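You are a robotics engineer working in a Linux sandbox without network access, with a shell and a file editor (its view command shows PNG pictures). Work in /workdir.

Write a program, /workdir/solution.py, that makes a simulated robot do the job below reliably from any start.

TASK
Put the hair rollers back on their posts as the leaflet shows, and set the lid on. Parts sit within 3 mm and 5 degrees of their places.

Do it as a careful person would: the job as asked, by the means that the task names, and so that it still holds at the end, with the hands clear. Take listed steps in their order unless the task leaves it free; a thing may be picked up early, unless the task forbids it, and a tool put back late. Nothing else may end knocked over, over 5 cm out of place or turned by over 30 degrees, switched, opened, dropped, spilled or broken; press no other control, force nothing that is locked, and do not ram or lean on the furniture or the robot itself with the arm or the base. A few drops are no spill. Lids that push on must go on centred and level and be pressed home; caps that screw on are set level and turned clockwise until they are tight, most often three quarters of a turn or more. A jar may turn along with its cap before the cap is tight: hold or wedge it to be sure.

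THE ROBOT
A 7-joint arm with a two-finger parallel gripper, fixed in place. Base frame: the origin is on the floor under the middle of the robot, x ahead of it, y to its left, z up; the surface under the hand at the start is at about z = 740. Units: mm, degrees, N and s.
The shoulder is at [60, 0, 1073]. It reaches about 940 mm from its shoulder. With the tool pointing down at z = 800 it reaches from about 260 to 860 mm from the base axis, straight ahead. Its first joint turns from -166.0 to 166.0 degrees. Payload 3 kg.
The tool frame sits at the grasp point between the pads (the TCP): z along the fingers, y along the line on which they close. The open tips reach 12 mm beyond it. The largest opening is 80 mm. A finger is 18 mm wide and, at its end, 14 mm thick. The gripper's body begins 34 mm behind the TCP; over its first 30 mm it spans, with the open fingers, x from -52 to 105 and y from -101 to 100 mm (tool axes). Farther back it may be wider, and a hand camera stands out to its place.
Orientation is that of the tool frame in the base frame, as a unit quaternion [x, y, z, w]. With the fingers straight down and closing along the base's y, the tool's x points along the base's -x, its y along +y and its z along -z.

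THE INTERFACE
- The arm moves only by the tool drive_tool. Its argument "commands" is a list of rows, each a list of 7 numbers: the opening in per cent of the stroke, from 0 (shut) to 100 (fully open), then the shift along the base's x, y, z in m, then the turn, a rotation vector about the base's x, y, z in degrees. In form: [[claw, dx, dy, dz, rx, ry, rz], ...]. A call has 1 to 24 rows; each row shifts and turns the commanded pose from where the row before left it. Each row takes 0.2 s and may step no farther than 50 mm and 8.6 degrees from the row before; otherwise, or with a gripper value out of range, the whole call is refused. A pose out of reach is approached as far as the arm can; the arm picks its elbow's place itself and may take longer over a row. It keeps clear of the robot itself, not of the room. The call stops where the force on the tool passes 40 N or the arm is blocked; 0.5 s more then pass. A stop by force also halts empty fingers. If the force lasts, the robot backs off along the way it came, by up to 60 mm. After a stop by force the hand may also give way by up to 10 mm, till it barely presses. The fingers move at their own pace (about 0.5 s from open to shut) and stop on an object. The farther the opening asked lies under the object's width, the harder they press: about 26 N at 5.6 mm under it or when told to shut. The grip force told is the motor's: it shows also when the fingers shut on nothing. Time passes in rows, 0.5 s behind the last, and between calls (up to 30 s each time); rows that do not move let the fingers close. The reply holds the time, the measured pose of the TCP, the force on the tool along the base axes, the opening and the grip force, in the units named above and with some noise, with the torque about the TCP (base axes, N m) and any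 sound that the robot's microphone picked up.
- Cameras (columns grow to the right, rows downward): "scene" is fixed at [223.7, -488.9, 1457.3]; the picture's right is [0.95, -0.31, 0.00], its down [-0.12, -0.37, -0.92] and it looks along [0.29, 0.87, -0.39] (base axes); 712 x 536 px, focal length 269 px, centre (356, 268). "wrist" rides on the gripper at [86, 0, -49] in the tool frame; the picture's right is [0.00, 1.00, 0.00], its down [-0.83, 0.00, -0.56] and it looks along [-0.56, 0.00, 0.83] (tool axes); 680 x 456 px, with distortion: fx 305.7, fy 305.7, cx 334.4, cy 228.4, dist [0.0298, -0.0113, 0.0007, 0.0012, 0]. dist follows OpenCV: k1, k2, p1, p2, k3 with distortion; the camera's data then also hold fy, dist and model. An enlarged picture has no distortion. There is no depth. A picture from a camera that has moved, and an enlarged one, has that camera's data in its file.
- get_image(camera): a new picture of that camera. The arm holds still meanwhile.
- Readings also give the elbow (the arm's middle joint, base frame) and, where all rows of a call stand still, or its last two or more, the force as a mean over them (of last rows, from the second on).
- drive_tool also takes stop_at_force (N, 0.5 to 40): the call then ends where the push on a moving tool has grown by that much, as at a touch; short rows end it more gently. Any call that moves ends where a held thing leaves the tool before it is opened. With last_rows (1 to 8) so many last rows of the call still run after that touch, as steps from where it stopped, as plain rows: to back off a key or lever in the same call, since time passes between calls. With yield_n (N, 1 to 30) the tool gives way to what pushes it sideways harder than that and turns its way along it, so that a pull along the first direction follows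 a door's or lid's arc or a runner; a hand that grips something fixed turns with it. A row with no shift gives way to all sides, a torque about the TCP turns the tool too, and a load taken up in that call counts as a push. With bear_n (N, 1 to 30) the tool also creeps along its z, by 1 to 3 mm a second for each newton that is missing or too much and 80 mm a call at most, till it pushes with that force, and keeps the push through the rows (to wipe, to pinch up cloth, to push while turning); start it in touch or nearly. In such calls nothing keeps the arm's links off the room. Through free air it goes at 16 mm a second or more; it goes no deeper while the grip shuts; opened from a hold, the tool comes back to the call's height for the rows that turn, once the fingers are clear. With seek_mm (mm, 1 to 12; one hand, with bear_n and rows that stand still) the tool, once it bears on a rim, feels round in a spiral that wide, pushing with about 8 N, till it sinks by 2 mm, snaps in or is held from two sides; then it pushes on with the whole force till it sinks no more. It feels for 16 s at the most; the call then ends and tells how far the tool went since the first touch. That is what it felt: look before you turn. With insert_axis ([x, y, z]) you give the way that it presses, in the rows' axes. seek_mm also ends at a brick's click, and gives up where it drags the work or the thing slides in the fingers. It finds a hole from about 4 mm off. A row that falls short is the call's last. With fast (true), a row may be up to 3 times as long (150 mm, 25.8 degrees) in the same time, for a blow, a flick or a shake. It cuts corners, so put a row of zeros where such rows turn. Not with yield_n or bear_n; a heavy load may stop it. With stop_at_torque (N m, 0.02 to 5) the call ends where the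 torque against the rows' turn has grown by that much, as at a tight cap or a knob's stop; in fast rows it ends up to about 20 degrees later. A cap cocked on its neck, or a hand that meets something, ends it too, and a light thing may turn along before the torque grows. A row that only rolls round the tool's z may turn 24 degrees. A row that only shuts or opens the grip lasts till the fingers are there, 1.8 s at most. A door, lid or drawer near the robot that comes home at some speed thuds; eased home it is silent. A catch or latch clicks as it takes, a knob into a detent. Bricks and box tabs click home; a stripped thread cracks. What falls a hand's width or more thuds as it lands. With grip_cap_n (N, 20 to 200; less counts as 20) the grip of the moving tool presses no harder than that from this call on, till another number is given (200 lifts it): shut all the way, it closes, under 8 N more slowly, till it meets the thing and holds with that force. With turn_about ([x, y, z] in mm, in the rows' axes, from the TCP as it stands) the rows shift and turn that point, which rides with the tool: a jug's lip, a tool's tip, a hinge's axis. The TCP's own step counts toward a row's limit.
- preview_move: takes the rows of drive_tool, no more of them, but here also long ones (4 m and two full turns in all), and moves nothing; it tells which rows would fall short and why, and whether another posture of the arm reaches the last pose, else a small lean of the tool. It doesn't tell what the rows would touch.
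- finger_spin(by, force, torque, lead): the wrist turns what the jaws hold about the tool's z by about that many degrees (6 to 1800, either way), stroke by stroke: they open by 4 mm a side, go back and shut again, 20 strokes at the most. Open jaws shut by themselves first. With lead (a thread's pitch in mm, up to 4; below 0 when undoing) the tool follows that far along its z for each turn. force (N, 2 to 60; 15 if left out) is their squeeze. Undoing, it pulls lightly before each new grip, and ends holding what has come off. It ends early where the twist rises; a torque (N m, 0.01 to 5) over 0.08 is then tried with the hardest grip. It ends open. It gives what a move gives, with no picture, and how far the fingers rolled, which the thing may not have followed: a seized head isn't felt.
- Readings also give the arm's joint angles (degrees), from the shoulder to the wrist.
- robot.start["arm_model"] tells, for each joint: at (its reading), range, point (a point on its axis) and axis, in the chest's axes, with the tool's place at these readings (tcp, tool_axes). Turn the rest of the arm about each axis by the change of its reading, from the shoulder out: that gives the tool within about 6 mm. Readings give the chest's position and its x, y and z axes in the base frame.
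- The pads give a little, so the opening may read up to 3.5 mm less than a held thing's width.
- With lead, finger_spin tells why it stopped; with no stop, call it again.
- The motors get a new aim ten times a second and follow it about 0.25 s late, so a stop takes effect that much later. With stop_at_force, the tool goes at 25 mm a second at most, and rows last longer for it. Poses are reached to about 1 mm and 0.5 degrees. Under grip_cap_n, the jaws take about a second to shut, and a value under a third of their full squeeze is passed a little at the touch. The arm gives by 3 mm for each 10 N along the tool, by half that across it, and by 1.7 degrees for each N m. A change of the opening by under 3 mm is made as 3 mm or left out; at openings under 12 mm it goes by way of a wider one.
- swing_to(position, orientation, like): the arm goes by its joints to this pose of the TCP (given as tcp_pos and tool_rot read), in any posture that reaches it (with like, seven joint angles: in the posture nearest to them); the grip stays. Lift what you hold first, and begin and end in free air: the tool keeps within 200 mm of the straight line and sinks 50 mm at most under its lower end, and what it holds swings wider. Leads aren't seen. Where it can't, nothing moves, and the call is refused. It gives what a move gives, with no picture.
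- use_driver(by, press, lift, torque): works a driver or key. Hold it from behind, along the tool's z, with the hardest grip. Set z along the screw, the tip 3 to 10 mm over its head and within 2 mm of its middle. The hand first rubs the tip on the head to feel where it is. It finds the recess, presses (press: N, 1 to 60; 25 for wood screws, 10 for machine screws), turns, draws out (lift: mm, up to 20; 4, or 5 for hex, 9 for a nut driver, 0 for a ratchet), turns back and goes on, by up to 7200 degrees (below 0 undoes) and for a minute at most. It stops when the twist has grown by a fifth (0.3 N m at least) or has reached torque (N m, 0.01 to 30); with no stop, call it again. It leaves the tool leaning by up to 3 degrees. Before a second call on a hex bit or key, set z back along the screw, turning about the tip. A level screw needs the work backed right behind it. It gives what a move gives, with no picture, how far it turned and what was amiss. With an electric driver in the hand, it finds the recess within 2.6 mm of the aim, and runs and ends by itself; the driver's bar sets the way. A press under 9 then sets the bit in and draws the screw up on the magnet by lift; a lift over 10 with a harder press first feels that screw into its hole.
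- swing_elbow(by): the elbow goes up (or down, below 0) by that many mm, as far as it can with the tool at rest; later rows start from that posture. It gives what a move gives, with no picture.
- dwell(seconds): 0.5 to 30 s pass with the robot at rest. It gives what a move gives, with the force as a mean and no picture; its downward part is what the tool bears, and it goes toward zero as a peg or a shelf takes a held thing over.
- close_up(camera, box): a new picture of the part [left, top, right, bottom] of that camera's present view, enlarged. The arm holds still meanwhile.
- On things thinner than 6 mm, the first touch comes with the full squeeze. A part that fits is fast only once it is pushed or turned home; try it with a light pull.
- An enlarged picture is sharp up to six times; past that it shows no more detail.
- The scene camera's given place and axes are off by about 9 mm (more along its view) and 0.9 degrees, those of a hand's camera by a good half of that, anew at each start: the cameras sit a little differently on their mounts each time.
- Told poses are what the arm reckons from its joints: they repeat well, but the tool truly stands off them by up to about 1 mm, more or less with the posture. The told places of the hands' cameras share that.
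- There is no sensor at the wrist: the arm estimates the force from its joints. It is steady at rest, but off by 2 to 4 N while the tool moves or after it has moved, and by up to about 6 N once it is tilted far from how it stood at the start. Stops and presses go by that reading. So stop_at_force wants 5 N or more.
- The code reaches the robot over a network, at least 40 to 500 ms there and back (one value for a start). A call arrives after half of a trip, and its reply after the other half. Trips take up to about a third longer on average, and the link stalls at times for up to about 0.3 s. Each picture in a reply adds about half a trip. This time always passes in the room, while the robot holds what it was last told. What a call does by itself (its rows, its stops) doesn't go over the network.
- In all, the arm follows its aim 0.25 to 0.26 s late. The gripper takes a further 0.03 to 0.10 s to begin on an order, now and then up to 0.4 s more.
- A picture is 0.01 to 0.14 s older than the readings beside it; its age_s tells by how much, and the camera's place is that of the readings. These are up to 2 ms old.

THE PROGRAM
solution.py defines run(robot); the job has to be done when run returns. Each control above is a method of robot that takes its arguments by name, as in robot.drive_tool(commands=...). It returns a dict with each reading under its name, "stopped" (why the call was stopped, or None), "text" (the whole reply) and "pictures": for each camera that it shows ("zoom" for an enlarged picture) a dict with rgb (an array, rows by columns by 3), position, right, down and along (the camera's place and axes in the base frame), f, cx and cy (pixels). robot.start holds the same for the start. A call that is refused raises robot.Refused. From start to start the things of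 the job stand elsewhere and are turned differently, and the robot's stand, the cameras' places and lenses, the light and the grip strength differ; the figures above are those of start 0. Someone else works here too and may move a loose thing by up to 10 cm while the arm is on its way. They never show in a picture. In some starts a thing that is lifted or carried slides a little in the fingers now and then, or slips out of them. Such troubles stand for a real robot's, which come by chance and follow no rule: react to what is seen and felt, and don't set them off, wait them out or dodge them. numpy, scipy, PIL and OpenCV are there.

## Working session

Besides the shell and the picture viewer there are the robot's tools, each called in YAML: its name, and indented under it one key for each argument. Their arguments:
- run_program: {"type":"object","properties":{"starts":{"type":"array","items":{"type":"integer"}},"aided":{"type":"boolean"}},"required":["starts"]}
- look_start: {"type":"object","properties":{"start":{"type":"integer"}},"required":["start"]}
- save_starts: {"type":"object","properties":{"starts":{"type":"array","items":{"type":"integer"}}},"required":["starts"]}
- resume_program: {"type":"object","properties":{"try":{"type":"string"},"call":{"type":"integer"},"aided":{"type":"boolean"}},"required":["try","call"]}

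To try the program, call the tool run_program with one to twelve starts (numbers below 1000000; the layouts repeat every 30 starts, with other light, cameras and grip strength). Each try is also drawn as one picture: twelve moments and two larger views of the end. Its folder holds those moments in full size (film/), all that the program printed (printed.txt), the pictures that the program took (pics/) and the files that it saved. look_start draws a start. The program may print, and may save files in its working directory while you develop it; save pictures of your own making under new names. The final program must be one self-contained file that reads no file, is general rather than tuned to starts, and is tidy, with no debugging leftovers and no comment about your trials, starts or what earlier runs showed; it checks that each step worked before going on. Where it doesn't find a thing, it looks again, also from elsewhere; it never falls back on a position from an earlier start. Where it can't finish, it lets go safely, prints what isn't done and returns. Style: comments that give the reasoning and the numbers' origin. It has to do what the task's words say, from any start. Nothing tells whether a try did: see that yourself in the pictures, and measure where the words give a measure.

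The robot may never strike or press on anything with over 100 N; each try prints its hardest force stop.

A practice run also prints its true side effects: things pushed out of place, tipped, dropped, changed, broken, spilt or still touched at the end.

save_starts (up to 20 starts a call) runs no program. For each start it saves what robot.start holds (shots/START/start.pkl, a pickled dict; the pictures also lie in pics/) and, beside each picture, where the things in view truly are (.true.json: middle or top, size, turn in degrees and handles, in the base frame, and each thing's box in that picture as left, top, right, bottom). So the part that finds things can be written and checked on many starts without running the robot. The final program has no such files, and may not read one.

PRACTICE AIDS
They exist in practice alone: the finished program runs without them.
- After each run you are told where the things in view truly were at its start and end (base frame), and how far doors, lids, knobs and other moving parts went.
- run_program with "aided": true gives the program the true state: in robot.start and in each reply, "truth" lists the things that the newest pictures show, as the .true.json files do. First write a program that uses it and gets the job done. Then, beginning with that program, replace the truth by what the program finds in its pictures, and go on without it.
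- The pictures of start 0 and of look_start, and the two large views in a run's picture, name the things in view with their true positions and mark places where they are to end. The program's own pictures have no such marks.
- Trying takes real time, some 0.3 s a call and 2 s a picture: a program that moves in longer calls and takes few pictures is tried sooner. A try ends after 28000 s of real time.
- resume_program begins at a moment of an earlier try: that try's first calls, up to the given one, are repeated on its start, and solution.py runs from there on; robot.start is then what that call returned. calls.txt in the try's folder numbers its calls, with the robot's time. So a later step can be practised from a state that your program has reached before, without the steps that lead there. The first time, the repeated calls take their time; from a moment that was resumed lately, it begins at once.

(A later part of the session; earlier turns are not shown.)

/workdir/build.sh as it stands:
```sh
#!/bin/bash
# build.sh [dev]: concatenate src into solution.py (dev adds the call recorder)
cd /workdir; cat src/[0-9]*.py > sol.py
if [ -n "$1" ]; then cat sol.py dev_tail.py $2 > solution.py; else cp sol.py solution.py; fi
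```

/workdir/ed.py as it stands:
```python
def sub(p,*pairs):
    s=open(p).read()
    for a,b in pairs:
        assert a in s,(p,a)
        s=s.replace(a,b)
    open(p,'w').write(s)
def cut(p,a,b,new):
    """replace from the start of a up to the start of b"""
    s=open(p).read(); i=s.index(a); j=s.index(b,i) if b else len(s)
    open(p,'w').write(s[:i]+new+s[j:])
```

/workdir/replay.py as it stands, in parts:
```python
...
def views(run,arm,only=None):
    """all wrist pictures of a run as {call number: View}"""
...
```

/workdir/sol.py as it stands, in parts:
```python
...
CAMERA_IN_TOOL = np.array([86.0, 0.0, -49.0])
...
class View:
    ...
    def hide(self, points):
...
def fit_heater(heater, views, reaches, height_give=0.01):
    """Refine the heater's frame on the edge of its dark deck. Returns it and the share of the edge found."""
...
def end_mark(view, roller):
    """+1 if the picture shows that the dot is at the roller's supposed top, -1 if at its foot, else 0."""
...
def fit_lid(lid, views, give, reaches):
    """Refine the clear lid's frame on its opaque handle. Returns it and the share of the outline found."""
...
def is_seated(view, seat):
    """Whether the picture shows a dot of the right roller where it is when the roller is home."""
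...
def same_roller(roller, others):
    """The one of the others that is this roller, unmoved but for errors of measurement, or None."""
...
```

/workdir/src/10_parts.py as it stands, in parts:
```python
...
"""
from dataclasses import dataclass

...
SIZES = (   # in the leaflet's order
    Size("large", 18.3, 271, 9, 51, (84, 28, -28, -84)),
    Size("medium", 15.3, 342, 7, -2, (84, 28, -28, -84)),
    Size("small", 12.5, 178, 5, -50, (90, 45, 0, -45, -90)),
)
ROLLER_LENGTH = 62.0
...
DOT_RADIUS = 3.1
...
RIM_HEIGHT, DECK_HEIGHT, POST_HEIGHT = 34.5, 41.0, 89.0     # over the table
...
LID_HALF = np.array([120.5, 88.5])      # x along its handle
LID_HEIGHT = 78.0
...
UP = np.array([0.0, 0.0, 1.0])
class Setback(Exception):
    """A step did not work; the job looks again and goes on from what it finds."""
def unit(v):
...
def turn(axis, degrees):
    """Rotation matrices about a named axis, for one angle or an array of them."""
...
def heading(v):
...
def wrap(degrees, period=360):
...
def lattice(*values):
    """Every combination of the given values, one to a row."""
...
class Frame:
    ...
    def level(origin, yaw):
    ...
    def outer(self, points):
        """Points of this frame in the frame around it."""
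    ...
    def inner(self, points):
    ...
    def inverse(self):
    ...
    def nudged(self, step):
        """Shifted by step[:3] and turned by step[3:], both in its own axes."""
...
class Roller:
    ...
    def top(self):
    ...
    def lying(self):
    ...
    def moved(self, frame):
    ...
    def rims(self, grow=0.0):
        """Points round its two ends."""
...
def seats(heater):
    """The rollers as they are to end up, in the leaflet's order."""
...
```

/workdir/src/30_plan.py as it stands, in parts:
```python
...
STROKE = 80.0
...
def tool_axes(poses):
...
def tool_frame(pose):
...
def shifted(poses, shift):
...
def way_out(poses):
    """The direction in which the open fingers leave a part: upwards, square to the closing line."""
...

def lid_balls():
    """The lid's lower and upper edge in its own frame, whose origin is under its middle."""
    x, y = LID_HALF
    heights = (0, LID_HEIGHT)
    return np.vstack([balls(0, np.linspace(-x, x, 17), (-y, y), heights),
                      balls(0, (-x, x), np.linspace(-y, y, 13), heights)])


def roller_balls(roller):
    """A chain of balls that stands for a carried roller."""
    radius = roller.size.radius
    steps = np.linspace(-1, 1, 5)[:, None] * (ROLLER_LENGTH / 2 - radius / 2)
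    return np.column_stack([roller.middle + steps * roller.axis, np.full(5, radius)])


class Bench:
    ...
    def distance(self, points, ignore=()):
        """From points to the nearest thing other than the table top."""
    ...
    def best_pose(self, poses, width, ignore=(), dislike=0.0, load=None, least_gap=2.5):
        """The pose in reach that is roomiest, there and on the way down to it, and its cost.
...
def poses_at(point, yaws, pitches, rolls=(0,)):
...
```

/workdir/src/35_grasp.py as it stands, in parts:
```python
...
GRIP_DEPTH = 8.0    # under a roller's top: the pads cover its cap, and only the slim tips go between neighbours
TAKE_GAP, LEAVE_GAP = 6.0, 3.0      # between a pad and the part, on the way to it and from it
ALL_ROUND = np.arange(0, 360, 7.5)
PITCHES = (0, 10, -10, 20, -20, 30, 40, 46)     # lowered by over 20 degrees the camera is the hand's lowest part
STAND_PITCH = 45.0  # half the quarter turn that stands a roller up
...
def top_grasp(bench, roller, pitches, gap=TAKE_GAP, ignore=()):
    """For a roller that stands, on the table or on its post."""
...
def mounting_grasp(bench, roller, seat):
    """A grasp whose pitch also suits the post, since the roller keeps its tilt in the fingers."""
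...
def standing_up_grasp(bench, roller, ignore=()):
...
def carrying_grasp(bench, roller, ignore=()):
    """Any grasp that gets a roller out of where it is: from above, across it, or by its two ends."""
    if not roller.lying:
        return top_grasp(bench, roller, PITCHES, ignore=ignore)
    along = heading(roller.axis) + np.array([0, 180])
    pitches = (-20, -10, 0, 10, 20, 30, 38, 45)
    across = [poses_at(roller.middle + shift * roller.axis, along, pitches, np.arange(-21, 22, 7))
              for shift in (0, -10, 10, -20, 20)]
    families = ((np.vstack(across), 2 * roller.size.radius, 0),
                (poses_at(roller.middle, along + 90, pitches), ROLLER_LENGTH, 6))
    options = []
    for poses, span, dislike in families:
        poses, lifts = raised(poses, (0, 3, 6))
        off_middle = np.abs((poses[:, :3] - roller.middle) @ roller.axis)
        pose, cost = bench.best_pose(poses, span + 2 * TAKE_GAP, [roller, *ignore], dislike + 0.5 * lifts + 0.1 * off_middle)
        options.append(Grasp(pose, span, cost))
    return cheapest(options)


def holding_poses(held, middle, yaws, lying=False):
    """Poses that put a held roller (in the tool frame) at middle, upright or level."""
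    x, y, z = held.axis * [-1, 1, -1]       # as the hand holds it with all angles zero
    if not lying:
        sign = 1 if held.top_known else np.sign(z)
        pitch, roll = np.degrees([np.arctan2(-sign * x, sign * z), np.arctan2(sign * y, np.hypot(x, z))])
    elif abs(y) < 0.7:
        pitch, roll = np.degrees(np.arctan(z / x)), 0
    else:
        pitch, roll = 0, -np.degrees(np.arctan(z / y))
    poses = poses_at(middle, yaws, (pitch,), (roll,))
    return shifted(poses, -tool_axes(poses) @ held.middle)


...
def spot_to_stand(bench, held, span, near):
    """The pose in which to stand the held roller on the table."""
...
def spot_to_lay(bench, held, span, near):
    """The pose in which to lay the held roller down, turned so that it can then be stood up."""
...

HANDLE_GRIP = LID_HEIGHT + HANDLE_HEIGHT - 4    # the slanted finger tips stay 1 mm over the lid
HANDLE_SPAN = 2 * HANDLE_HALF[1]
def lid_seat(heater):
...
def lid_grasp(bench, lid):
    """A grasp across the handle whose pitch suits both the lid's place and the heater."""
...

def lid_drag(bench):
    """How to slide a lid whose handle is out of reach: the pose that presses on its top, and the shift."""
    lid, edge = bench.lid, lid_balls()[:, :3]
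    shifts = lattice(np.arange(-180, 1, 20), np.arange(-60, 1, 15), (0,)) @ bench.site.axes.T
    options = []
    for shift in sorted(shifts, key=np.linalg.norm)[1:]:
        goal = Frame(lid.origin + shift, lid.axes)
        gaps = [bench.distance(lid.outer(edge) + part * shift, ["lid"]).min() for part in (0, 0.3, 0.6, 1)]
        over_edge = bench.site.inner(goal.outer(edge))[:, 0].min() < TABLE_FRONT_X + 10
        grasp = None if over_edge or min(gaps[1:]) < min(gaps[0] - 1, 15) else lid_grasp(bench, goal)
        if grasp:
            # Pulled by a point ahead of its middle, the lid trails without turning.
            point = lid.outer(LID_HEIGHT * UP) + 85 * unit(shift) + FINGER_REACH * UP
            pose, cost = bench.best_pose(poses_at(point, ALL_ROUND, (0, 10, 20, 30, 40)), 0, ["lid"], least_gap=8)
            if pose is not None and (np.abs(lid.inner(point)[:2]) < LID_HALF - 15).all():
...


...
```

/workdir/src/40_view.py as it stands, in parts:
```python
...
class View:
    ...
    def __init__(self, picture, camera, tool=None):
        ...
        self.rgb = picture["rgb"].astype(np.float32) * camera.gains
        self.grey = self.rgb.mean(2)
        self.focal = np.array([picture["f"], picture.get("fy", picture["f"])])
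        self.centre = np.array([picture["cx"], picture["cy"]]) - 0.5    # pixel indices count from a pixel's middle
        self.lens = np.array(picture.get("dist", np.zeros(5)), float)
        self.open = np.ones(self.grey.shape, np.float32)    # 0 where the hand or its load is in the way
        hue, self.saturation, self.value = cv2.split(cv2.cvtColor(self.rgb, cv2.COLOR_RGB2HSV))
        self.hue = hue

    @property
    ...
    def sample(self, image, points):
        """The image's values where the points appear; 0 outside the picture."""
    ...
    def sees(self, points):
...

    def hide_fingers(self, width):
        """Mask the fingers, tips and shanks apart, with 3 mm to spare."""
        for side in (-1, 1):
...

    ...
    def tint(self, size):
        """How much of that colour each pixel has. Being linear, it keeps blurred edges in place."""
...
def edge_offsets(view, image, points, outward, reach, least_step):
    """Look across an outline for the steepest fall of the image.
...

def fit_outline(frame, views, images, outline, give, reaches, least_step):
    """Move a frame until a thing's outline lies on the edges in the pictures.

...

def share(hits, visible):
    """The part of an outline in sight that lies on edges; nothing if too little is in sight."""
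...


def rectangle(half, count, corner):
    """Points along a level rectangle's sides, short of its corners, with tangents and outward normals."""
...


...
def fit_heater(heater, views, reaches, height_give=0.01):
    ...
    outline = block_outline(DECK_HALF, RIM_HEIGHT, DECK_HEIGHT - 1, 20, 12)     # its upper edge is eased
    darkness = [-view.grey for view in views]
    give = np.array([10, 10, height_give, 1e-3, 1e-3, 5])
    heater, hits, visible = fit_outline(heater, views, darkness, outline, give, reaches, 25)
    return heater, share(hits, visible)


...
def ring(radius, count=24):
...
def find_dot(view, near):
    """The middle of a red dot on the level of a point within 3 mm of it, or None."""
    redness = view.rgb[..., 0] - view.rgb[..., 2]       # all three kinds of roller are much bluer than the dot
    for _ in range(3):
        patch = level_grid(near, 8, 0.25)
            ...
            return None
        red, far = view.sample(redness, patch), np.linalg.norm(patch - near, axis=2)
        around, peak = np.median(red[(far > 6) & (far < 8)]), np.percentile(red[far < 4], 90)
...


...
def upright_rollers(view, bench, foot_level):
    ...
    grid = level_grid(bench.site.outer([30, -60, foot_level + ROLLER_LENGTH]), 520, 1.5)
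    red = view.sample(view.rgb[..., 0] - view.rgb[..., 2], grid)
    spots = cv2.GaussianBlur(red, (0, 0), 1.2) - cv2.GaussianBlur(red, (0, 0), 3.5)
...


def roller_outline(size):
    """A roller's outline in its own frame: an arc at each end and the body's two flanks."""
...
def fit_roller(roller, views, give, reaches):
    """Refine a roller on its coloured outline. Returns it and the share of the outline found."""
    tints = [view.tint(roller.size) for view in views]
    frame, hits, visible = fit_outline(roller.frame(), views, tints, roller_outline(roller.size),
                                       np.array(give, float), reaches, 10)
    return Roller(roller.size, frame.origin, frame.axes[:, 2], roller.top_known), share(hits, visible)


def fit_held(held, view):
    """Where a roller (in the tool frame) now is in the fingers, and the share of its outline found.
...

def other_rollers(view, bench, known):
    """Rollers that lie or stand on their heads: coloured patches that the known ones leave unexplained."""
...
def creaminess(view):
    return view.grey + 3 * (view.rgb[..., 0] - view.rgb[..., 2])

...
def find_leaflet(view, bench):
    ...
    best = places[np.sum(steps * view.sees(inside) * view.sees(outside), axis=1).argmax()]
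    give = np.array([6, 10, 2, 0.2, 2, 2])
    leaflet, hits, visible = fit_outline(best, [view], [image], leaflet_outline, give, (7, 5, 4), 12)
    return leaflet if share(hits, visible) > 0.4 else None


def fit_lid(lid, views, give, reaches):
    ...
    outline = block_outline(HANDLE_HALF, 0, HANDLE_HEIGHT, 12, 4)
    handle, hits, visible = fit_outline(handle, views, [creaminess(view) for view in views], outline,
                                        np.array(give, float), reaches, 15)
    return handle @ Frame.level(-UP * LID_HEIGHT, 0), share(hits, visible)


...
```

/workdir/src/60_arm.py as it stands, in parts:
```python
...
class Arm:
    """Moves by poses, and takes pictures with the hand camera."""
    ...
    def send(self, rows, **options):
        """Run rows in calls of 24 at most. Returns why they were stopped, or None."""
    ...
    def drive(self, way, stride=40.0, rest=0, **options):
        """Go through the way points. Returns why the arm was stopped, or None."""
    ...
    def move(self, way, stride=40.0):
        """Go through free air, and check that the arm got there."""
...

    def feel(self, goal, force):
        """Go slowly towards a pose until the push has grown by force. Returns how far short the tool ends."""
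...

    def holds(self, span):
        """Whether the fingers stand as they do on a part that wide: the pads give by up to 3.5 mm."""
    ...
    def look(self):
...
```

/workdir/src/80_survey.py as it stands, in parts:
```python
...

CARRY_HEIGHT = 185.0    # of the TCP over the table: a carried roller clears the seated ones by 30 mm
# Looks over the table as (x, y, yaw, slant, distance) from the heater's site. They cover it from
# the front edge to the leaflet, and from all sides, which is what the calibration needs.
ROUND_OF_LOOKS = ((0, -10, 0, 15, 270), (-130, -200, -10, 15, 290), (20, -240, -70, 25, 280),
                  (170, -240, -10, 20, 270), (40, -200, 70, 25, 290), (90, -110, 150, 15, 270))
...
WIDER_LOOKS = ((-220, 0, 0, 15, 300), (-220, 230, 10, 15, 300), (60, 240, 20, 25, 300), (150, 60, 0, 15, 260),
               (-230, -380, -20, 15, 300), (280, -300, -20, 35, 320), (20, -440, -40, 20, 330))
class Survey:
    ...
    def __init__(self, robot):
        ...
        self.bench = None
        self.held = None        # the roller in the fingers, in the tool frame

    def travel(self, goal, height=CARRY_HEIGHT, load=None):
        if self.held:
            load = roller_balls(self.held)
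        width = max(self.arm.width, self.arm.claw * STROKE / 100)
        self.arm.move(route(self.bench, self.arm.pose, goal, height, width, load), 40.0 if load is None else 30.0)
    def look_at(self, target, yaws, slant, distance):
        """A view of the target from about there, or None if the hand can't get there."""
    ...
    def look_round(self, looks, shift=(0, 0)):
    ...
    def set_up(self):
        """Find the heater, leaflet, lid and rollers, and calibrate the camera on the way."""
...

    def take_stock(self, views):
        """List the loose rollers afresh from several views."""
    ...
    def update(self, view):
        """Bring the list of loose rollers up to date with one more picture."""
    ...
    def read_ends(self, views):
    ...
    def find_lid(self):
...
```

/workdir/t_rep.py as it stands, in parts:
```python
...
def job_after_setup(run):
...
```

View /workdir/v/a.png

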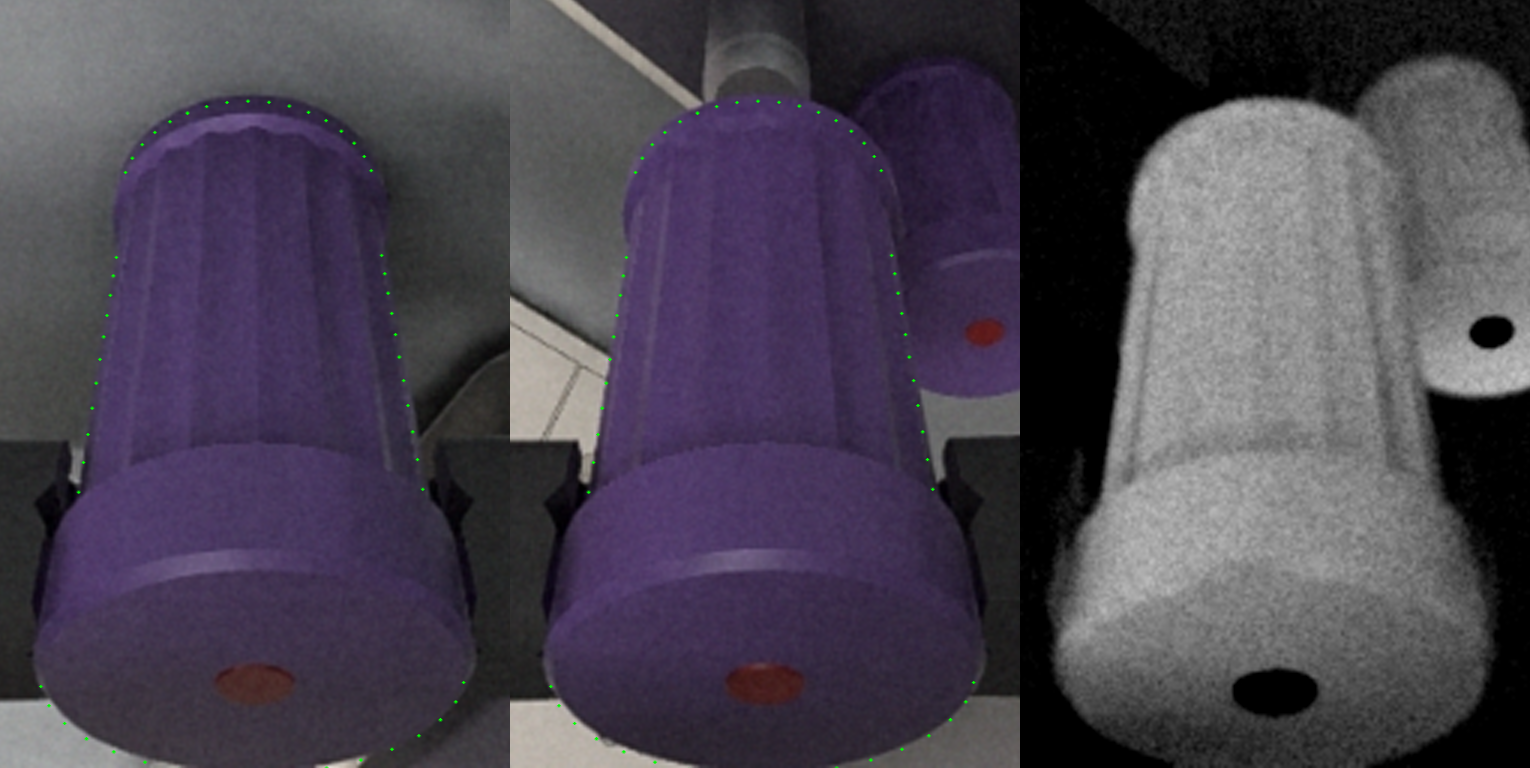

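```bash
cd /workdir && python - <<'E'
from ed import *
cut('src/40_view.py','def fit_outline(','def share(','''def fit_outline(frame, traces, give, reaches, least_step):
    """Move a frame until a thing's outline lies on the edges in the pictures.

    Each trace is (view, image, outline). outline(eye) gives, in that frame and for a camera at
    eye, points of the outline, its direction there, and a vector to the side where the image is
    lower. give is how far each of the six nudges is trusted to be off. Returns the frame and
    the share of the outline in sight that then lies on edges.
    """
    total = np.zeros(6)
    for reach in reaches:
        slopes, offsets, in_view = [], [], 0
        for view, image, outline in traces:
            eye = frame.inner(view.frame.origin)
            points, tangents, sides = outline(eye)
            outward = unit(np.cross(points - eye, tangents))
            outward *= np.sign(np.sum(outward * sides, 1, keepdims=True))
            offset, clear = edge_offsets(view, image, frame.outer(points), outward @ frame.axes.T, reach, least_step)
            slopes.append(np.hstack([outward, np.radians(np.cross(points, outward))])[clear])
            offsets.append(offset[clear])
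            in_view += view.sees(frame.outer(points)).sum()
        slopes, offsets = np.vstack(slopes), np.concatenate(offsets)
        step, stiffness = np.zeros(6), 1 / np.square(give)
        for scale in (reach, reach / 2, reach / 4, reach / 6):     # stray edges count less and less
            weight = 1 / (1 + ((offsets - slopes @ step) / scale) ** 2) ** 2
            step = np.linalg.solve(slopes.T * weight @ slopes + np.diag(stiffness),
                                   slopes.T @ (weight * offsets) - stiffness * total)
        frame, total = frame.nudged(step), total + step
    return frame, np.sum(np.abs(offsets) < 1) / max(in_view, 12)


''')
cut('src/40_view.py','def share(','def rectangle(','')
sub('src/40_view.py',
('''    darkness = [-view.grey for view in views]
    give = np.array([10, 10, height_give, 1e-3, 1e-3, 5])
    heater, hits, visible = fit_outline(heater, views, darkness, outline, give, reaches, 25)
    return heater, share(hits, visible)
''','''    give = (10, 10, height_give, 1e-3, 1e-3, 5)
    return fit_outline(heater, [(view, -view.grey, outline) for view in views], give, reaches, 25)
'''),
('''    tints = [view.tint(roller.size) for view in views]
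    frame, hits, visible = fit_outline(roller.frame(), views, tints, roller_outline(roller.size),
                                       np.array(give, float), reaches, 10)
    return Roller(roller.size, frame.origin, frame.axes[:, 2], roller.top_known), share(hits, visible)
''','''    traces = [(view, view.tint(roller.size), roller_outline(roller.size)) for view in views]
    frame, found = fit_outline(roller.frame(), traces, give, reaches, 10)
    return Roller(roller.size, frame.origin, frame.axes[:, 2], roller.top_known), found
'''),
('''    give = np.array([6, 10, 2, 0.2, 2, 2])
    leaflet, hits, visible = fit_outline(best, [view], [image], leaflet_outline, give, (7, 5, 4), 12)
    return leaflet if share(hits, visible) > 0.4 else None
''','''    leaflet, found = fit_outline(best, [(view, image, leaflet_outline)], (6, 10, 2, 0.2, 2, 2), (7, 5, 4), 12)
    return leaflet if found > 0.4 else None
'''),
('''    handle, hits, visible = fit_outline(handle, views, [creaminess(view) for view in views], outline,
                                        np.array(give, float), reaches, 15)
    return handle @ Frame.level(-UP * LID_HEIGHT, 0), share(hits, visible)
''','''    handle, found = fit_outline(handle, [(view, creaminess(view), outline) for view in views], give, reaches, 15)
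    return handle @ Frame.level(-UP * LID_HEIGHT, 0), found
'''),
("    redness = view.rgb[..., 0] - view.rgb[..., 2]       # all three kinds of roller are much bluer than the dot\n",""),
("view.sample(redness, patch)","view.sample(view.redness, patch)"),
("view.sample(view.rgb[..., 0] - view.rgb[..., 2], grid)","view.sample(view.redness, grid)"),
("view.grey + 3 * (view.rgb[..., 0] - view.rgb[..., 2])","view.grey + 3 * view.redness"),
('''        self.grey = self.rgb.mean(2)
''','''        self.grey = self.rgb.mean(2)
        self.redness = self.rgb[..., 0] - self.rgb[..., 2]      # all three kinds of roller are much bluer than the dot
'''),
('''        hue, self.saturation, self.value = cv2.split(cv2.cvtColor(self.rgb, cv2.COLOR_RGB2HSV))
        self.hue = hue
''','''        self.hue, self.saturation, self.value = cv2.split(cv2.cvtColor(self.rgb, cv2.COLOR_RGB2HSV))
'''),
)
cut('src/40_view.py','def fit_held(','def other_rollers(','''def dot_outline(_eye):
    rim = ring(DOT_RADIUS, 16)
    return rim + UP * ROLLER_LENGTH / 2, np.cross(UP, rim), rim


def fit_held(held, view):
    """Where a roller (in the tool frame) now is in the fingers, and the share of its outline found.

    The pads let it slide in their plane and turn about the closing line, and nothing else.
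    """
    def in_tool(outline):
        def placed(eye):
            points, tangents, sides = outline(own.inner(eye))
            return own.outer(points), tangents @ own.axes.T, sides @ own.axes.T
        return placed

    own, fits = held.frame(), []
    view = view.unmasked()      # the camera lies in the plane midway between the pads, so they hide none of it
    traces = [(view, view.tint(held.size), in_tool(roller_outline(held.size)))]
    if held.top_known and unit(CAMERA_IN_TOOL - held.top) @ held.axis > 0.2:
        traces.append((view, view.redness, in_tool(dot_outline)))
    for x, z, pitch in sorted(lattice((0, -5, 5), (0, 7), (0, -12, 12)), key=np.count_nonzero):
        guess = view.tool.nudged(np.array([x, 0, z, 0, pitch, 0]))
        tool, found = fit_outline(guess, traces, (5, 0.3, 5, 0.2, 10, 0.2), (4, 3, 2, 1.5), 8)
        fits.append((held.moved(view.tool.inverse() @ tool), found))
        if fits[0][1] > 0.8:        # it is plainly about where it was
            break
    return max(fits, key=lambda fit: fit[1])


''')
sub('src/40_view.py',('''    def hide_fingers(self, width):''','''    def unmasked(self):
        view = copy(self)
        view.open = np.ones_like(self.open)
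        return view

    def hide_fingers(self, width):'''))
sub('src/10_parts.py',('from dataclasses','from copy import copy\nfrom dataclasses'))
E
./build.sh dev; cat > t_held.py <<'E'
from t_rep import *
run='010_start2'
j,r=job_after_setup(run); b=j.bench
V=replay.views(run,j.arm)
import time
for n,mid in ((29,24.3),(32,24.3),(44,22.6),(47,22.6),(60,22.2),(63,22.2)):
    h=Roller(SIZES[0],np.array([0,0,mid]),-UP); f,s=fit_held(h,V[n]); print(n,'foot',(f.foot-h.foot).round(1),'top',(f.top-h.top).round(1),round(s,2))
    for d,a in (([4,0,-4],-8),([-3,0,-8],10)):
        g=Roller(SIZES[0],h.middle+d,turn('y',a)@-UP); f,s=fit_held(g,V[n]); print('     foot',(f.foot-h.foot).round(1),'top',(f.top-h.top).round(1),round(s,2))
E
python t_held.py | grep -v posts
```

```text
29 foot [ 0.6  0.2 -0.4] top [ 0.6  0.1 -0.4] 0.88
     foot [ 0.7  0.1 -1.2] top [ 2.7  0.1 -1.2] 0.83
     foot [ 0.9  0.2 -0.1] top [-1.5  0.2 -0.1] 0.84
32 foot [ 0.9  0.2 -0.1] top [-0.   0.2 -0.1] 0.9
     foot [ 1.   0.2 -0.8] top [ 1.9  0.1 -0.8] 0.9
     foot [2.  0.2 0.1] top [-5.   0.1  0.5] 0.88
44 foot [ 1.1  0.1 -0.1] top [ 1.4  0.1 -0.1] 0.84
     foot [ 1.1  0.1 -0.8] top [ 3.1  0.1 -0.8] 0.85
     foot [1.7 0.1 0.1] top [-1.2  0.1  0.2] 0.81
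47 foot [1.  0.1 0.2] top [1.  0.1 0.2] 0.79
     foot [ 1.6  0.1 -1.5] top [ 4.7  0.  -1.4] 0.82
     foot [ 5.4  0.1 -3.9] top [-3.6  0.1 -3.3] 0.77
60 foot [ 0.5 -0.1  0.4] top [-0.1 -0.   0.4] 0.9
     foot [ 0.8 -0.1 -1. ] top [ 3.1 -0.1 -1. ] 0.89
     foot [ 5.5 -0.  -4.3] top [-5.9 -0.  -3.2] 0.81
63 foot [0.8 0.  0. ] top [0.8 0.  0. ] 0.79
     foot [ 1.2  0.  -1.6] top [ 4.3  0.  -1.5] 0.83
     foot [10.   0.1 -7.1] top [-10.4   0.1  -3.6] 0.72
```

```bash
cd /workdir && python - <<'E'
from ed import *
sub('src/40_view.py',("np.sum(np.abs(offsets) < 1) / max(in_view, 12)","np.sum(np.abs(offsets) < reaches[-1] / 2) / max(in_view, 12)"),
("(5, 0.3, 5, 0.2, 10, 0.2), (4, 3, 2, 1.5), 8)","(20, 0.5, 20, 0.3, 40, 0.3), (5, 3, 2, 1.5, 1, 1), 8)"),
("if fits[0][1] > 0.8:","if fits[0][1] > 0.7:"))
E
./build.sh dev; python t_held.py | grep -v posts
```

```text
29 foot [ 0.6  0.2 -0.4] top [ 0.9  0.2 -0.4] 0.81
     foot [ 0.6  0.2 -0.5] top [ 1.   0.2 -0.5] 0.79
     foot [ 0.8  0.2 -0.3] top [-0.1  0.2 -0.3] 0.77
32 foot [ 1.   0.3 -0.1] top [-0.2  0.2 -0. ] 0.92
     foot [ 0.9  0.3 -0.1] top [ 0.2  0.2 -0.1] 0.9
     foot [ 1.2  0.3 -0. ] top [-1.1  0.3 -0. ] 0.91
44 foot [ 1.2  0.1 -0.2] top [ 1.8  0.1 -0.2] 0.81
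     foot [ 1.2  0.1 -0.2] top [ 1.9  0.1 -0.2] 0.81
     foot [1.6 0.2 0. ] top [-0.3  0.1  0. ] 0.77
47 foot [1.1 0.2 0.4] top [0.1 0.1 0.4] 0.76
     foot [1.1 0.2 0.3] top [0.3 0.2 0.3] 0.74
     foot [1.4 0.1 0.7] top [-2.   0.1  0.8] 0.71
60 foot [ 0.5 -0.1  0.4] top [-0.1 -0.1  0.4] 0.81
     foot [ 0.5 -0.1  0.3] top [ 0.2 -0.1  0.3] 0.79
     foot [ 0.8 -0.1  0.5] top [-1.4 -0.1  0.6] 0.81
63 foot [0.7 0.  0.5] top [-0.6  0.   0.5] 0.72
     foot [0.7 0.  0.4] top [-0.2  0.   0.4] 0.74
     foot [1.1 0.  0.4] top [-1.8  0.   0.5] 0.74
```

```bash
cd /workdir && python - <<'E'
from ed import *
sub('src/35_grasp.py',
('''    if not roller.lying:
        return top_grasp(bench, roller, PITCHES, ignore=ignore)
''','''    if abs(roller.axis[2]) > 0.95:
        return top_grasp(bench, roller, PITCHES, ignore=ignore)
'''),
('''def holding_poses(''','''def moving_grasp(bench, roller, ignore=()):
    """The grasp by which to move a roller: one that brings it nearer to standing dot up, if there is one."""
    righting = None
    if roller.top_known and abs(roller.axis[2]) < 0.2:
        righting = standing_up_grasp(bench, roller, ignore)
    elif roller.top_known and roller.axis[2] < -0.95:       # on its head: it is first laid down
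        righting = top_grasp(bench, roller, (-STAND_PITCH,), ignore=ignore)
    return righting or carrying_grasp(bench, roller, ignore)


def in_the_way(bench, roller):
    """The neighbour to move so that the hand can get at a roller, or None."""
    others = sorted(set(bench.loose) - {roller}, key=lambda other: np.linalg.norm(other.middle - roller.middle))
    movable = [other for other in others[:5] if moving_grasp(bench, other)]
    return next((other for other in movable if moving_grasp(bench, roller, [other])), next(iter(movable), None))


def endangered(bench, number):
    """A loose roller that the hand could no longer get at once that seat is filled, or None."""
    later = copy(bench)
    later.filled = bench.filled | {number}
    seat = seats(bench.heater)[number]
    near = [roller for roller in bench.loose if np.linalg.norm(roller.middle - seat.middle) < 170]
    return next((roller for roller in near if not moving_grasp(later, roller) and moving_grasp(bench, roller)), None)


def holding_poses('''))
E
cat > src/85_job.py <<'E'
# ---------------------------------------------------------------------------------
# The job
# ---------------------------------------------------------------------------------

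HOVER = 65.0        # over a grasp, for the last look at it
TOUCH = 8.0         # N: well over the force reading's error of 2 to 4 N
ONTO_POST = POST_HEIGHT - DECK_HEIGHT       # how far a roller slides down its post
LID_CARRY_HEIGHT = DECK_HEIGHT + ROLLER_LENGTH + HANDLE_GRIP + 18       # its edge clears the seated rollers
MOST_STEPS, MOST_SETBACKS = 70, 12


class Job(Survey):
    def __init__(self, robot):
        super().__init__(robot)
        self.span = 0.0         # the width of what the fingers hold
        self.closed = False     # whether the lid has been seen in its place

    # ----- gripping and letting go

    def close_in(self, grasp):
        """From over a grasp, go down gently, shut the fingers and check their width."""
        arm = self.arm
        arm.aim_fingers(grasp.span + 2 * TAKE_GAP)
        arm.move([shifted(grasp.pose, back * way_out(grasp.pose)) for back in (HOVER, 45)])
        if arm.feel(grasp.pose, TOUCH) > 3:
            raise Setback("the fingers met something on their way down")
        arm.open_to(0)
        self.span = grasp.span
        if not arm.holds(self.span):
            raise Setback(f"the fingers closed to {arm.width} mm, on a part that is {self.span:.0f} mm wide")

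    def let_go(self, gap):
        """Open no wider than there is room for, and draw the fingers out upwards."""
        arm = self.arm
        arm.open_to(self.span + 2 * gap)
        self.held = self.held_lid = None
        arm.move([shifted(arm.pose, HOVER * way_out(arm.pose))], 12.0)
        arm.aim_fingers(STROKE)

    # ----- rollers

    def take(self, roller, choose):
        """Grip and lift a roller by the grasp that choose gives. False if it is no longer there to be had."""
        bench, arm = self.bench, self.arm
        grasp = choose(roller)
        for _ in range(3):
            self.travel(shifted(grasp.pose, HOVER * way_out(grasp.pose)))
            self.update(arm.look())
            roller = same_roller(roller, bench.loose)
            grasp = roller and choose(roller)
            if not grasp:
                print("  changed")
                return False
            if np.abs(shifted(grasp.pose, HOVER * way_out(grasp.pose)) - arm.pose).max() < 10:
                break
        else:
            self.travel(shifted(grasp.pose, HOVER * way_out(grasp.pose)))
        print(" take", roller.size.name, roller.middle.round(), roller.axis.round(1), roller.top_known, grasp.pose.round(), round(grasp.cost))
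        self.close_in(grasp)
        bench.loose.remove(roller)
        self.held = centred(roller.moved(tool_frame(arm.pose).inverse()))
        arm.move([shifted(arm.pose, 30 * way_out(arm.pose))], 10.0)
        return True

    def check_load(self):
        """Look at the roller in the fingers, which may have slid. Returns the view, with the roller masked."""
        view = self.arm.look()
        held, found = fit_held(self.held, view)
        print("  load", self.arm.width, "foot", (held.foot - self.held.foot).round(1), "top", (held.top - self.held.top).round(1), round(found, 2))
        if not self.arm.holds(self.span):
            raise Setback("the roller has slipped out of the fingers")
        # The fit is good to about 1 mm at the end far from the camera and 2 mm at the near one.
        slid = np.linalg.norm(held.foot - self.held.foot) > 1.7 or np.linalg.norm(held.top - self.held.top) > 3
        if found > 0.4 and slid:
            self.held = held
        view.hide(self.held.moved(view.tool).rims(3))
        mark = 0 if self.held.top_known else end_mark(view.unmasked(), self.held.moved(view.tool))
        if mark:
            self.held = Roller(self.held.size, self.held.middle, mark * self.held.axis)
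        return view

    def put_down(self):
        """Set the held roller on a free patch of the table: dot up if the grasp allows it, else lying."""
        bench, arm = self.bench, self.arm
        self.travel(shifted(arm.pose, UP * (bench.table + CARRY_HEIGHT - arm.pose[2])))
        self.check_load()
        near = arm.pose[:3]
        for _ in range(3):
            held = self.held
            spot = spot_for(bench, held, self.span, near)
            if spot is None:
                raise Setback("there is no room to put a roller down")
            self.travel(shifted(spot.pose, 25 * UP))
            self.check_load()
            if self.held is held:
                break
        short = arm.feel(shifted(spot.pose, -3 * UP), TOUCH)
        roller = self.held.moved(tool_frame(arm.pose))
        print("  down", spot.pose.round(), round(short, 1), roller.middle.round(1), roller.axis.round(2))
        if short > 10:
            raise Setback("the roller met something on its way down to the table")
        self.let_go(TAKE_GAP)
        bench.loose.append(roller)
        self.update(arm.look())

    def relocate(self, roller):
        bench = self.bench
        if not roller.top_known:
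            self.identify(roller)
        if not moving_grasp(bench, roller):
            roller = in_the_way(bench, roller)
            if roller is None:
                raise Setback("the hand can't get at a roller")
        if self.take(roller, lambda roller: moving_grasp(bench, roller)):
            self.put_down()

    def post_pose(self, number, heater, yaws):
        poses = holding_poses(self.held, seats(heater)[number].middle, yaws)
        pose, _ = self.bench.best_pose(poses, self.span + 2 * LEAVE_GAP, least_gap=1)
        if pose is None:
            raise Setback("the hand has no room at the post")
        return pose

    def mount(self, number):
        """Slide the held roller down its post, let go and check that it is home."""
        bench, arm = self.bench, self.arm
        pose = self.post_pose(number, bench.heater, ALL_ROUND)
        for attempt in range(3):
            self.travel(shifted(pose, (ONTO_POST + 27) * UP))
            view = self.check_load()
            # The arm's small errors differ from pose to pose; a fit from here takes them out.
            heater, found = fit_heater(bench.heater, [view], (4, 3, 2))
            print("  heater", bench.heater.inner(heater.origin).round(1), round(found, 2))
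            pose = self.post_pose(number, heater if found > 0.5 else bench.heater, pose[3] + np.array([0, -7, 7]))
            arm.move([shifted(pose, (ONTO_POST + back) * UP) for back in (27, 8)])
            short = arm.feel(shifted(pose, -2 * UP), TOUCH + 2)
            print("  mount", number, pose.round(), round(short, 1))
            if short > 5 and attempt:
                arm.seek(4)
                short = arm.feel(np.r_[arm.pose[:2], pose[2] - 2, arm.pose[3:]], TOUCH + 6)
                print("  sought", (arm.pose - pose).round(1))
            if short < 5:
                break
        else:
            raise Setback("the roller does not go down on its post")
        self.let_go(LEAVE_GAP)
        if not is_seated(arm.look(), seats(bench.heater)[number]):
            raise Setback("the roller is not seen on its post")
        bench.filled.add(number)

    def fill(self, number):
        """Take the next step towards filling that seat."""
        bench = self.bench
        seat = seats(bench.heater)[number]
        rollers = [roller for roller in bench.loose if roller.size is seat.size]
        if not rollers:
            raise Setback(f"no {seat.size.name} roller is to be seen")
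        ready = [(mounting_grasp(bench, roller, seat), roller) for roller in rollers if roller.upright]
        _, roller = min((option for option in ready if option[0]), key=lambda option: option[0].cost, default=(0, None))
        first = endangered(bench, number)
        if roller is None or first not in (None, roller):
            self.relocate(first or rollers[0])
        elif self.take(roller, lambda roller: mounting_grasp(bench, roller, seat)):
            self.mount(number)

    # ----- the lid

    def drag_lid(self):
        """Slide a lid whose handle is out of reach nearer, with the shut finger tips pressed on its top."""
        bench, arm = self.bench, self.arm
        plan = lid_drag(bench)
        if plan is None:
            raise Setback("the lid is out of reach")
        pose, shift = plan
        print(" drag", pose.round(), shift.round())
        arm.aim_fingers(0)
        self.travel(shifted(pose, 25 * UP))
        short = arm.feel(shifted(pose, -8 * UP), TOUCH)
        print("  touch", short, arm.force)
        arm.drive([shifted(arm.pose, shift)], stride=8.0, bear_n=10)
        print("  dragged", (arm.pose - pose).round(1), arm.force)
        arm.move([shifted(arm.pose, 40 * UP)])
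        arm.aim_fingers(STROKE)
        bench.lid = Frame(bench.lid.origin + shift, bench.lid.axes)

    def take_lid(self, grasp):
        bench, arm = self.bench, self.arm
        self.travel(shifted(grasp.pose, HOVER * UP))
        lid, found = fit_lid(bench.lid, [arm.look()], (10, 10, 0.01, 0.001, 0.001, 10), (5, 3, 2))
        print(" lid", bench.lid.inner(lid.origin).round(1), round(found, 2), grasp.pose.round())
        grasp = lid_grasp(bench, lid)
        if found < 0.5 or not grasp:
            raise Setback("the lid is not where it was")
        bench.lid = lid
        self.close_in(grasp)
        self.held_lid = tool_frame(arm.pose).inverse() @ lid
        print("  held", self.held_lid.origin.round(1), self.held_lid.axes.round(3).tolist(), arm.width)
        bench.lid = None
        arm.look()
        arm.move([shifted(arm.pose, 30 * UP)], 8.0)

    def set_lid(self):
        bench, arm = self.bench, self.arm
        pose = lid_pose(bench, self.held_lid, lid_seat(bench.heater))
        self.travel(shifted(pose, UP * (bench.table + LID_CARRY_HEIGHT - pose[2])))
        arm.look()
        arm.move([shifted(pose, 20 * UP)], 10.0)
        arm.look()
        short = arm.feel(shifted(pose, -4 * UP), TOUCH + 4)
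        print("  set", pose.round(1), short, arm.force)
        arm.look()
        self.let_go(TAKE_GAP)
        arm.look()
        bench.lid = lid_seat(bench.heater)
        self.closed = True

    def close(self):
        """Take the next step towards having the lid on."""
        self.find_lid()
        if self.bench.lid is None:
            raise Setback("the lid is not to be seen")
        grasp = lid_grasp(self.bench, self.bench.lid)
        if grasp is None:
            self.drag_lid()
        else:
            self.take_lid(grasp)
            self.set_lid()

    # ----- the whole

    def recover(self):
        """After a setback: empty the hand, and find out afresh where everything is."""
        arm = self.arm
        arm.rest()
        if self.held and arm.holds(self.span):
            self.put_down()
        elif arm.claw < 100:
            self.span = arm.width
            self.let_go(LEAVE_GAP)
        self.look_again()

    def work(self):
        self.set_up()
        setbacks, unsure = 0, False
        for _ in range(MOST_STEPS):
            try:
                if unsure:
                    self.recover()
                    unsure = False
                empty = sorted(set(range(13)) - self.bench.filled)
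                if empty:
                    self.fill(empty[0])
                else:
                    self.close()
            except (Setback, self.robot.Refused) as setback:
                print("Setback:", setback)
                setbacks, unsure = setbacks + 1, True
            if self.closed or setbacks >= MOST_SETBACKS:
                return


def run(robot):
    np.set_printoptions(suppress=True)
    job = Job(robot)
    job.work()
E
python - <<'E'
from ed import *
sub('src/85_job.py',("MOST_STEPS, MOST_SETBACKS = 70, 12","MOST_STEPS, MOST_SETBACKS = 70, 4"))
cut('src/60_arm.py','    def feel(','    def holds(','''    def rest(self):
        self.send([np.zeros(6)] * 2)

    def feel(self, goal, force):
        """Go slowly towards a pose until the push has grown by force. Returns how far short the tool ends."""
        start = self.pose
        self.drive([goal], stride=5.0, stop_at_force=force)
        return (goal - self.pose)[:3] @ unit((goal - start)[:3])

    def seek(self, radius):
        """Bear down lightly and feel round for the place where the held part sinks in."""
        self.send([np.zeros(6)] * 4, bear_n=8, seek_mm=radius, insert_axis=[0, 0, -1])

    def aim_fingers(self, width):
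        """The opening for the next rows."""
        self.claw = float(np.clip(100 * width / STROKE, 0, 100))

    def open_to(self, width):
        self.aim_fingers(width)
        self.rest()

''')
sub('src/80_survey.py',
('''        self.held = None        # the roller in the fingers, in the tool frame
''','''        self.held = None        # the roller in the fingers, in the tool frame
        self.held_lid = None    # likewise the lid's frame
'''),
('''    def travel(self, goal, height=CARRY_HEIGHT, load=None):
        if self.held:
            load = roller_balls(self.held)
''','''    def travel(self, goal):
        height, load = CARRY_HEIGHT, None
        if self.held:
            load = roller_balls(self.held)
        if self.held_lid:
            height, load = LID_CARRY_HEIGHT, lid_balls(self.held_lid)
'''),
('''CARRY_HEIGHT = 185.0    # of the TCP over the table: a carried roller clears the seated ones by 30 mm
''','''# Heights of the TCP over the table, at which a carried part clears the seated rollers by 28 or 18 mm.
CARRY_HEIGHT = DECK_HEIGHT + 2 * ROLLER_LENGTH - GRIP_DEPTH + 28
LID_CARRY_HEIGHT = DECK_HEIGHT + ROLLER_LENGTH + HANDLE_GRIP + 18
'''),
('''    def take_stock(self, views):''','''    def look_again(self):
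        """Take stock from the usual round of looks, and from a wider one if a roller is missing."""
        bench, views = self.bench, []
        for looks in (ROUND_OF_LOOKS, WIDER_LOOKS):
            views += self.look_round(looks)
            self.take_stock(views)
            print("  stock", sorted(bench.filled), [(r.size.name[0], r.middle.round().tolist(), r.axis.round(1).tolist()) for r in bench.loose if not r.upright], len(bench.loose))
            if len(bench.loose) + len(bench.filled) >= 13:
                break

    def identify(self, roller):
        """Look at a lying roller's ends, to learn which has the dot."""
        for end in (1, -1):
            face = roller.middle + end * roller.axis * ROLLER_LENGTH / 2
            view = self.look_at(face, heading(-end * roller.axis), 45, 190) if roller.lying else None
            if view:
                self.read_ends([view])
            if roller.top_known:
                return

    def take_stock(self, views):'''))
sub('src/85_job.py',("LID_CARRY_HEIGHT = DECK_HEIGHT + ROLLER_LENGTH + HANDLE_GRIP + 18       # its edge clears the seated rollers\n",""))
cut('src/30_plan.py','def lid_balls():','def roller_balls','''def lid_balls(lid):
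    """Points along the lid's lower and upper edge. Its frame's origin is on the floor under its middle."""
    x, y = LID_HALF
    heights = (0, LID_HEIGHT)
    points = np.vstack([lattice(np.linspace(-x, x, 17), (-y, y), heights), lattice((-x, x), np.linspace(-y, y, 13), heights)])
    return np.column_stack([lid.outer(points), np.zeros(len(points))])


''')
sub('src/35_grasp.py',
("lid, edge = bench.lid, lid_balls()[:, :3]","lid, edge = bench.lid, lid_balls(bench.lid)[:, :3]"),
("bench.distance(lid.outer(edge) + part * shift","bench.distance(edge + part * shift"),
("bench.site.inner(goal.outer(edge))","bench.site.inner(edge + shift)"),
('''HANDLE_GRIP = LID''','''def spot_for(bench, held, span, near):
    """Where to put a held roller down: standing dot up, or else lying, or else standing as it is."""
    return (held.top_known and spot_to_stand(bench, held, span, near) or spot_to_lay(bench, held, span, near)
            or spot_to_stand(bench, Roller(held.size, held.middle, held.axis, False), span, near))


HANDLE_GRIP = LID'''),
('''def lid_drag(bench):''','''def lid_pose(bench, held, place):
    """The pose that puts the held lid (its frame in the tool's) level at a place, either way round, or None."""
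    x, y, z = held.axes[:, 2] * [-1, 1, -1]
    poses = poses_at(place.origin, place.yaw + np.array([0, 180]), *np.degrees([[np.arctan2(-x, z)], [np.arcsin(y)]]))
    poses[:, 3] += wrap(place.yaw - heading(tool_axes(poses) @ held.axes[:, 0]), 180)
    return bench.best_pose(shifted(poses, -tool_axes(poses) @ held.origin), HANDLE_SPAN + 2 * TAKE_GAP, ["lid"])[0]


def lid_drag(bench):'''),
('''def holding_poses(''','''def centred(held):
    """A roller in the tool frame as the closing pads leave it: midway between them, and square to them."""
    endways = abs(held.axis[1]) > 0.7
    axis = unit(held.axis * ([0, 1, 0] if endways else [1, 0, 1]))
    return Roller(held.size, held.middle * [1, 0, 1], axis, held.top_known)


def holding_poses('''))
E
./build.sh dev && python -c "import solution"
```

```text
(no output)
```

run_program:
  starts: [2]

```text
start 2: the program ran to its end; ended at 1823 s after 1011 calls; force stops 0; side effects: none; picture: runs/011_start2/film.png
truly, at the start (base frame, mm): large hair roller middle [539.0, 210.0, 771.0], turned 102.0 degrees; large hair roller middle [468.0, 25.0, 771.0], turned 125.0 degrees; large hair roller middle [650.0, 178.0, 771.0], turned 92.0 degrees; large hair roller middle [801.0, 142.0, 771.0], turned 91.0 degrees; medium hair roller middle [589.0, 117.0, 771.0], turned 79.0 degrees; medium hair roller middle [696.0, 71.0, 771.0], turned 99.0 degrees; medium hair roller middle [795.0, 281.0, 771.0], turned 107.0 degrees; medium hair roller middle [832.0, 58.0, 755.0], turned 117.0 degrees; small hair roller middle [487.0, 133.0, 771.0], turned 55.0 degrees; small hair roller middle [481.0, 234.0, 771.0], turned 108.0 degrees; small hair roller middle [560.0, 58.0, 771.0], turned 10.0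 degrees; small hair roller middle [638.0, 111.0, 771.0], turned 83.0 degrees; small hair roller middle [724.0, 171.0, 752.0], turned -19.0 degrees; clear lid middle [519.0, 613.0, 789.0], turned -1.0 degrees; roller heater middle [635.0, 380.0, 784.0], turned -90.0 degrees
truly, at the end (base frame, mm): large hair roller middle [686.0, 353.0, 812.0], turned 123.0 degrees; large hair roller middle [687.0, 408.0, 812.0], turned 169.0 degrees; large hair roller middle [686.0, 464.0, 812.0], turned 114.0 degrees; large hair roller middle [749.0, 293.0, 758.0], turned 1.0 degrees; medium hair roller middle [589.0, 117.0, 771.0], turned 79.0 degrees; medium hair roller middle [696.0, 71.0, 771.0], turned 99.0 degrees; medium hair roller middle [762.0, 384.0, 755.0], turned 143.0 degrees; medium hair roller middle [832.0, 58.0, 755.0], turned 117.0 degrees; small hair roller middle [560.0, 58.0, 771.0], turned 10.0 degrees; small hair roller middle [638.0, 111.0, 771.0], turned 83.0 degrees; small hair roller middle [415.0, 350.0, 771.0], turned -171.0 degrees; clear lid middle [519.0, 613.0, 789.0], turned -1.0 degrees; roller heater middle [635.0, 380.0, 784.0], turned -90.0 degrees; white pump middle [618.0, -30.0, 812.0], turned 90.0 degrees
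[415.3 349.5 771.3] [-0. -0.  1.]
 take small [415. 350. 772.] [0. 0. 1.] True [415. 350. 795.  45.   0.   0.] 0
  load 24.7 foot [ 0.1 -0.1  0.3] top [-1.6 -0.1  0.3] 0.81
  load 24.7 foot [ 0.2 -0.   0.3] top [-1.6 -0.   0.4] 0.85
   [call 921 stopped: stopped in row 6: the force on the tool changed by as much a]
  down [415. 350. 795.  45.  -0.  -0.] 2.6 [414.9 349.4 771.3] [-0.  0.  1.]
 take small [415. 350. 772.] [0. 0. 1.] True [415. 350. 795.  45.   0.   0.] 0
  load 24.7 foot [0.1 0.  0.5] top [-2.1  0.   0.6] 0.94
  load 24.7 foot [0.1 0.1 0.6] top [-2.1  0.1  0.7] 0.9
   [call 935 stopped: stopped in row 6: the force on the tool changed by as much a]
  down [415. 350. 795.  45.  -0.   0.] 2.6 [415.8 350.4 771.3] [-0. -0.  1.]
 take small [416. 350. 772.] [0. 0. 1.] True [416. 350. 795.  45.   0.   0.] 0
  load 24.7 foot [0.5 0.3 0.6] top [-2.1  0.2  0.6] 0.89
  load 24.7 foot [0.5 0.3 0.4] top [-0.2  0.2  0.4] 0.97
  down [416. 350. 795.  45.  -0.   0.] 2.7 [415.7 349.1 771.4] [-0. -0.  1.]
 take small [415. 349. 772.] [0. 0. 1.] True [415. 349. 795.  45.   0.   0.] 0
  load 24.7 foot [0.2 0.1 0.9] top [-2.7  0.1  1. ] 0.83
  load 24.7 foot [0.1 0.1 0.8] top [-1.4  0.1  0.8] 0.93
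   [call 964 stopped: stopped in row 6: the force on the tool changed by as much a]
  down [415. 349. 794.  45.  -0.   0.] 2.7 [414.2 350.5 771.4] [-0.  0.  1.]
 take small [414. 350. 772.] [0. 0. 1.] True [414. 350. 795.  45.   0.   0.] 0
  load 24.7 foot [0.4 0.  0.8] top [-2.5  0.   0.9] 0.92
  load 24.7 foot [0.4 0.1 0.5] top [-0.2  0.1  0.5] 0.96
   [call 978 stopped: stopped in row 6: the force on the tool changed by as much a]
  down [415. 350. 796.  45.  -0.  -0.] 2.7 [416.2 348.8 771.4] [ 0. -0.  1.]
 take small [415. 349. 772.] [0. 0. 1.] True [415. 349. 795.  45.   0.   0.] 0
  load 24.7 foot [0.1 0.3 0.9] top [-2.5  0.3  0.9] 0.88
  load 24.7 foot [0.2 0.3 1. ] top [-3.   0.3  1.1] 0.86
  load 24.7 foot [ 0.1  0.1 -0.1] top [ 0.1  0.1 -0.1] 0.88
   [call 994 stopped: stopped in row 6: the force on the tool changed by as much a]
  down [414. 348. 796.  45.  -3.  -0.] 2.3 [415.8 349.5 771.1] [ 0.   -0.01  1.  ]
 take small [416. 349. 772.] [0. 0. 1.] True [416. 349. 795.  45.   0.   0.] 0
  load 24.7 foot [0.1 0.  0.4] top [-0.6  0.   0.4] 0.97
  load 24.7 foot [0.2 0.  0.6] top [-1.6  0.   0.6] 0.93
   [call 1008 stopped: stopped in row 6: the force on the tool changed by as much a]
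  down [416. 350. 795.  45.   0.   0.] 2.8 [415.5 349.8 771.5] [-0. -0.  1.]
```

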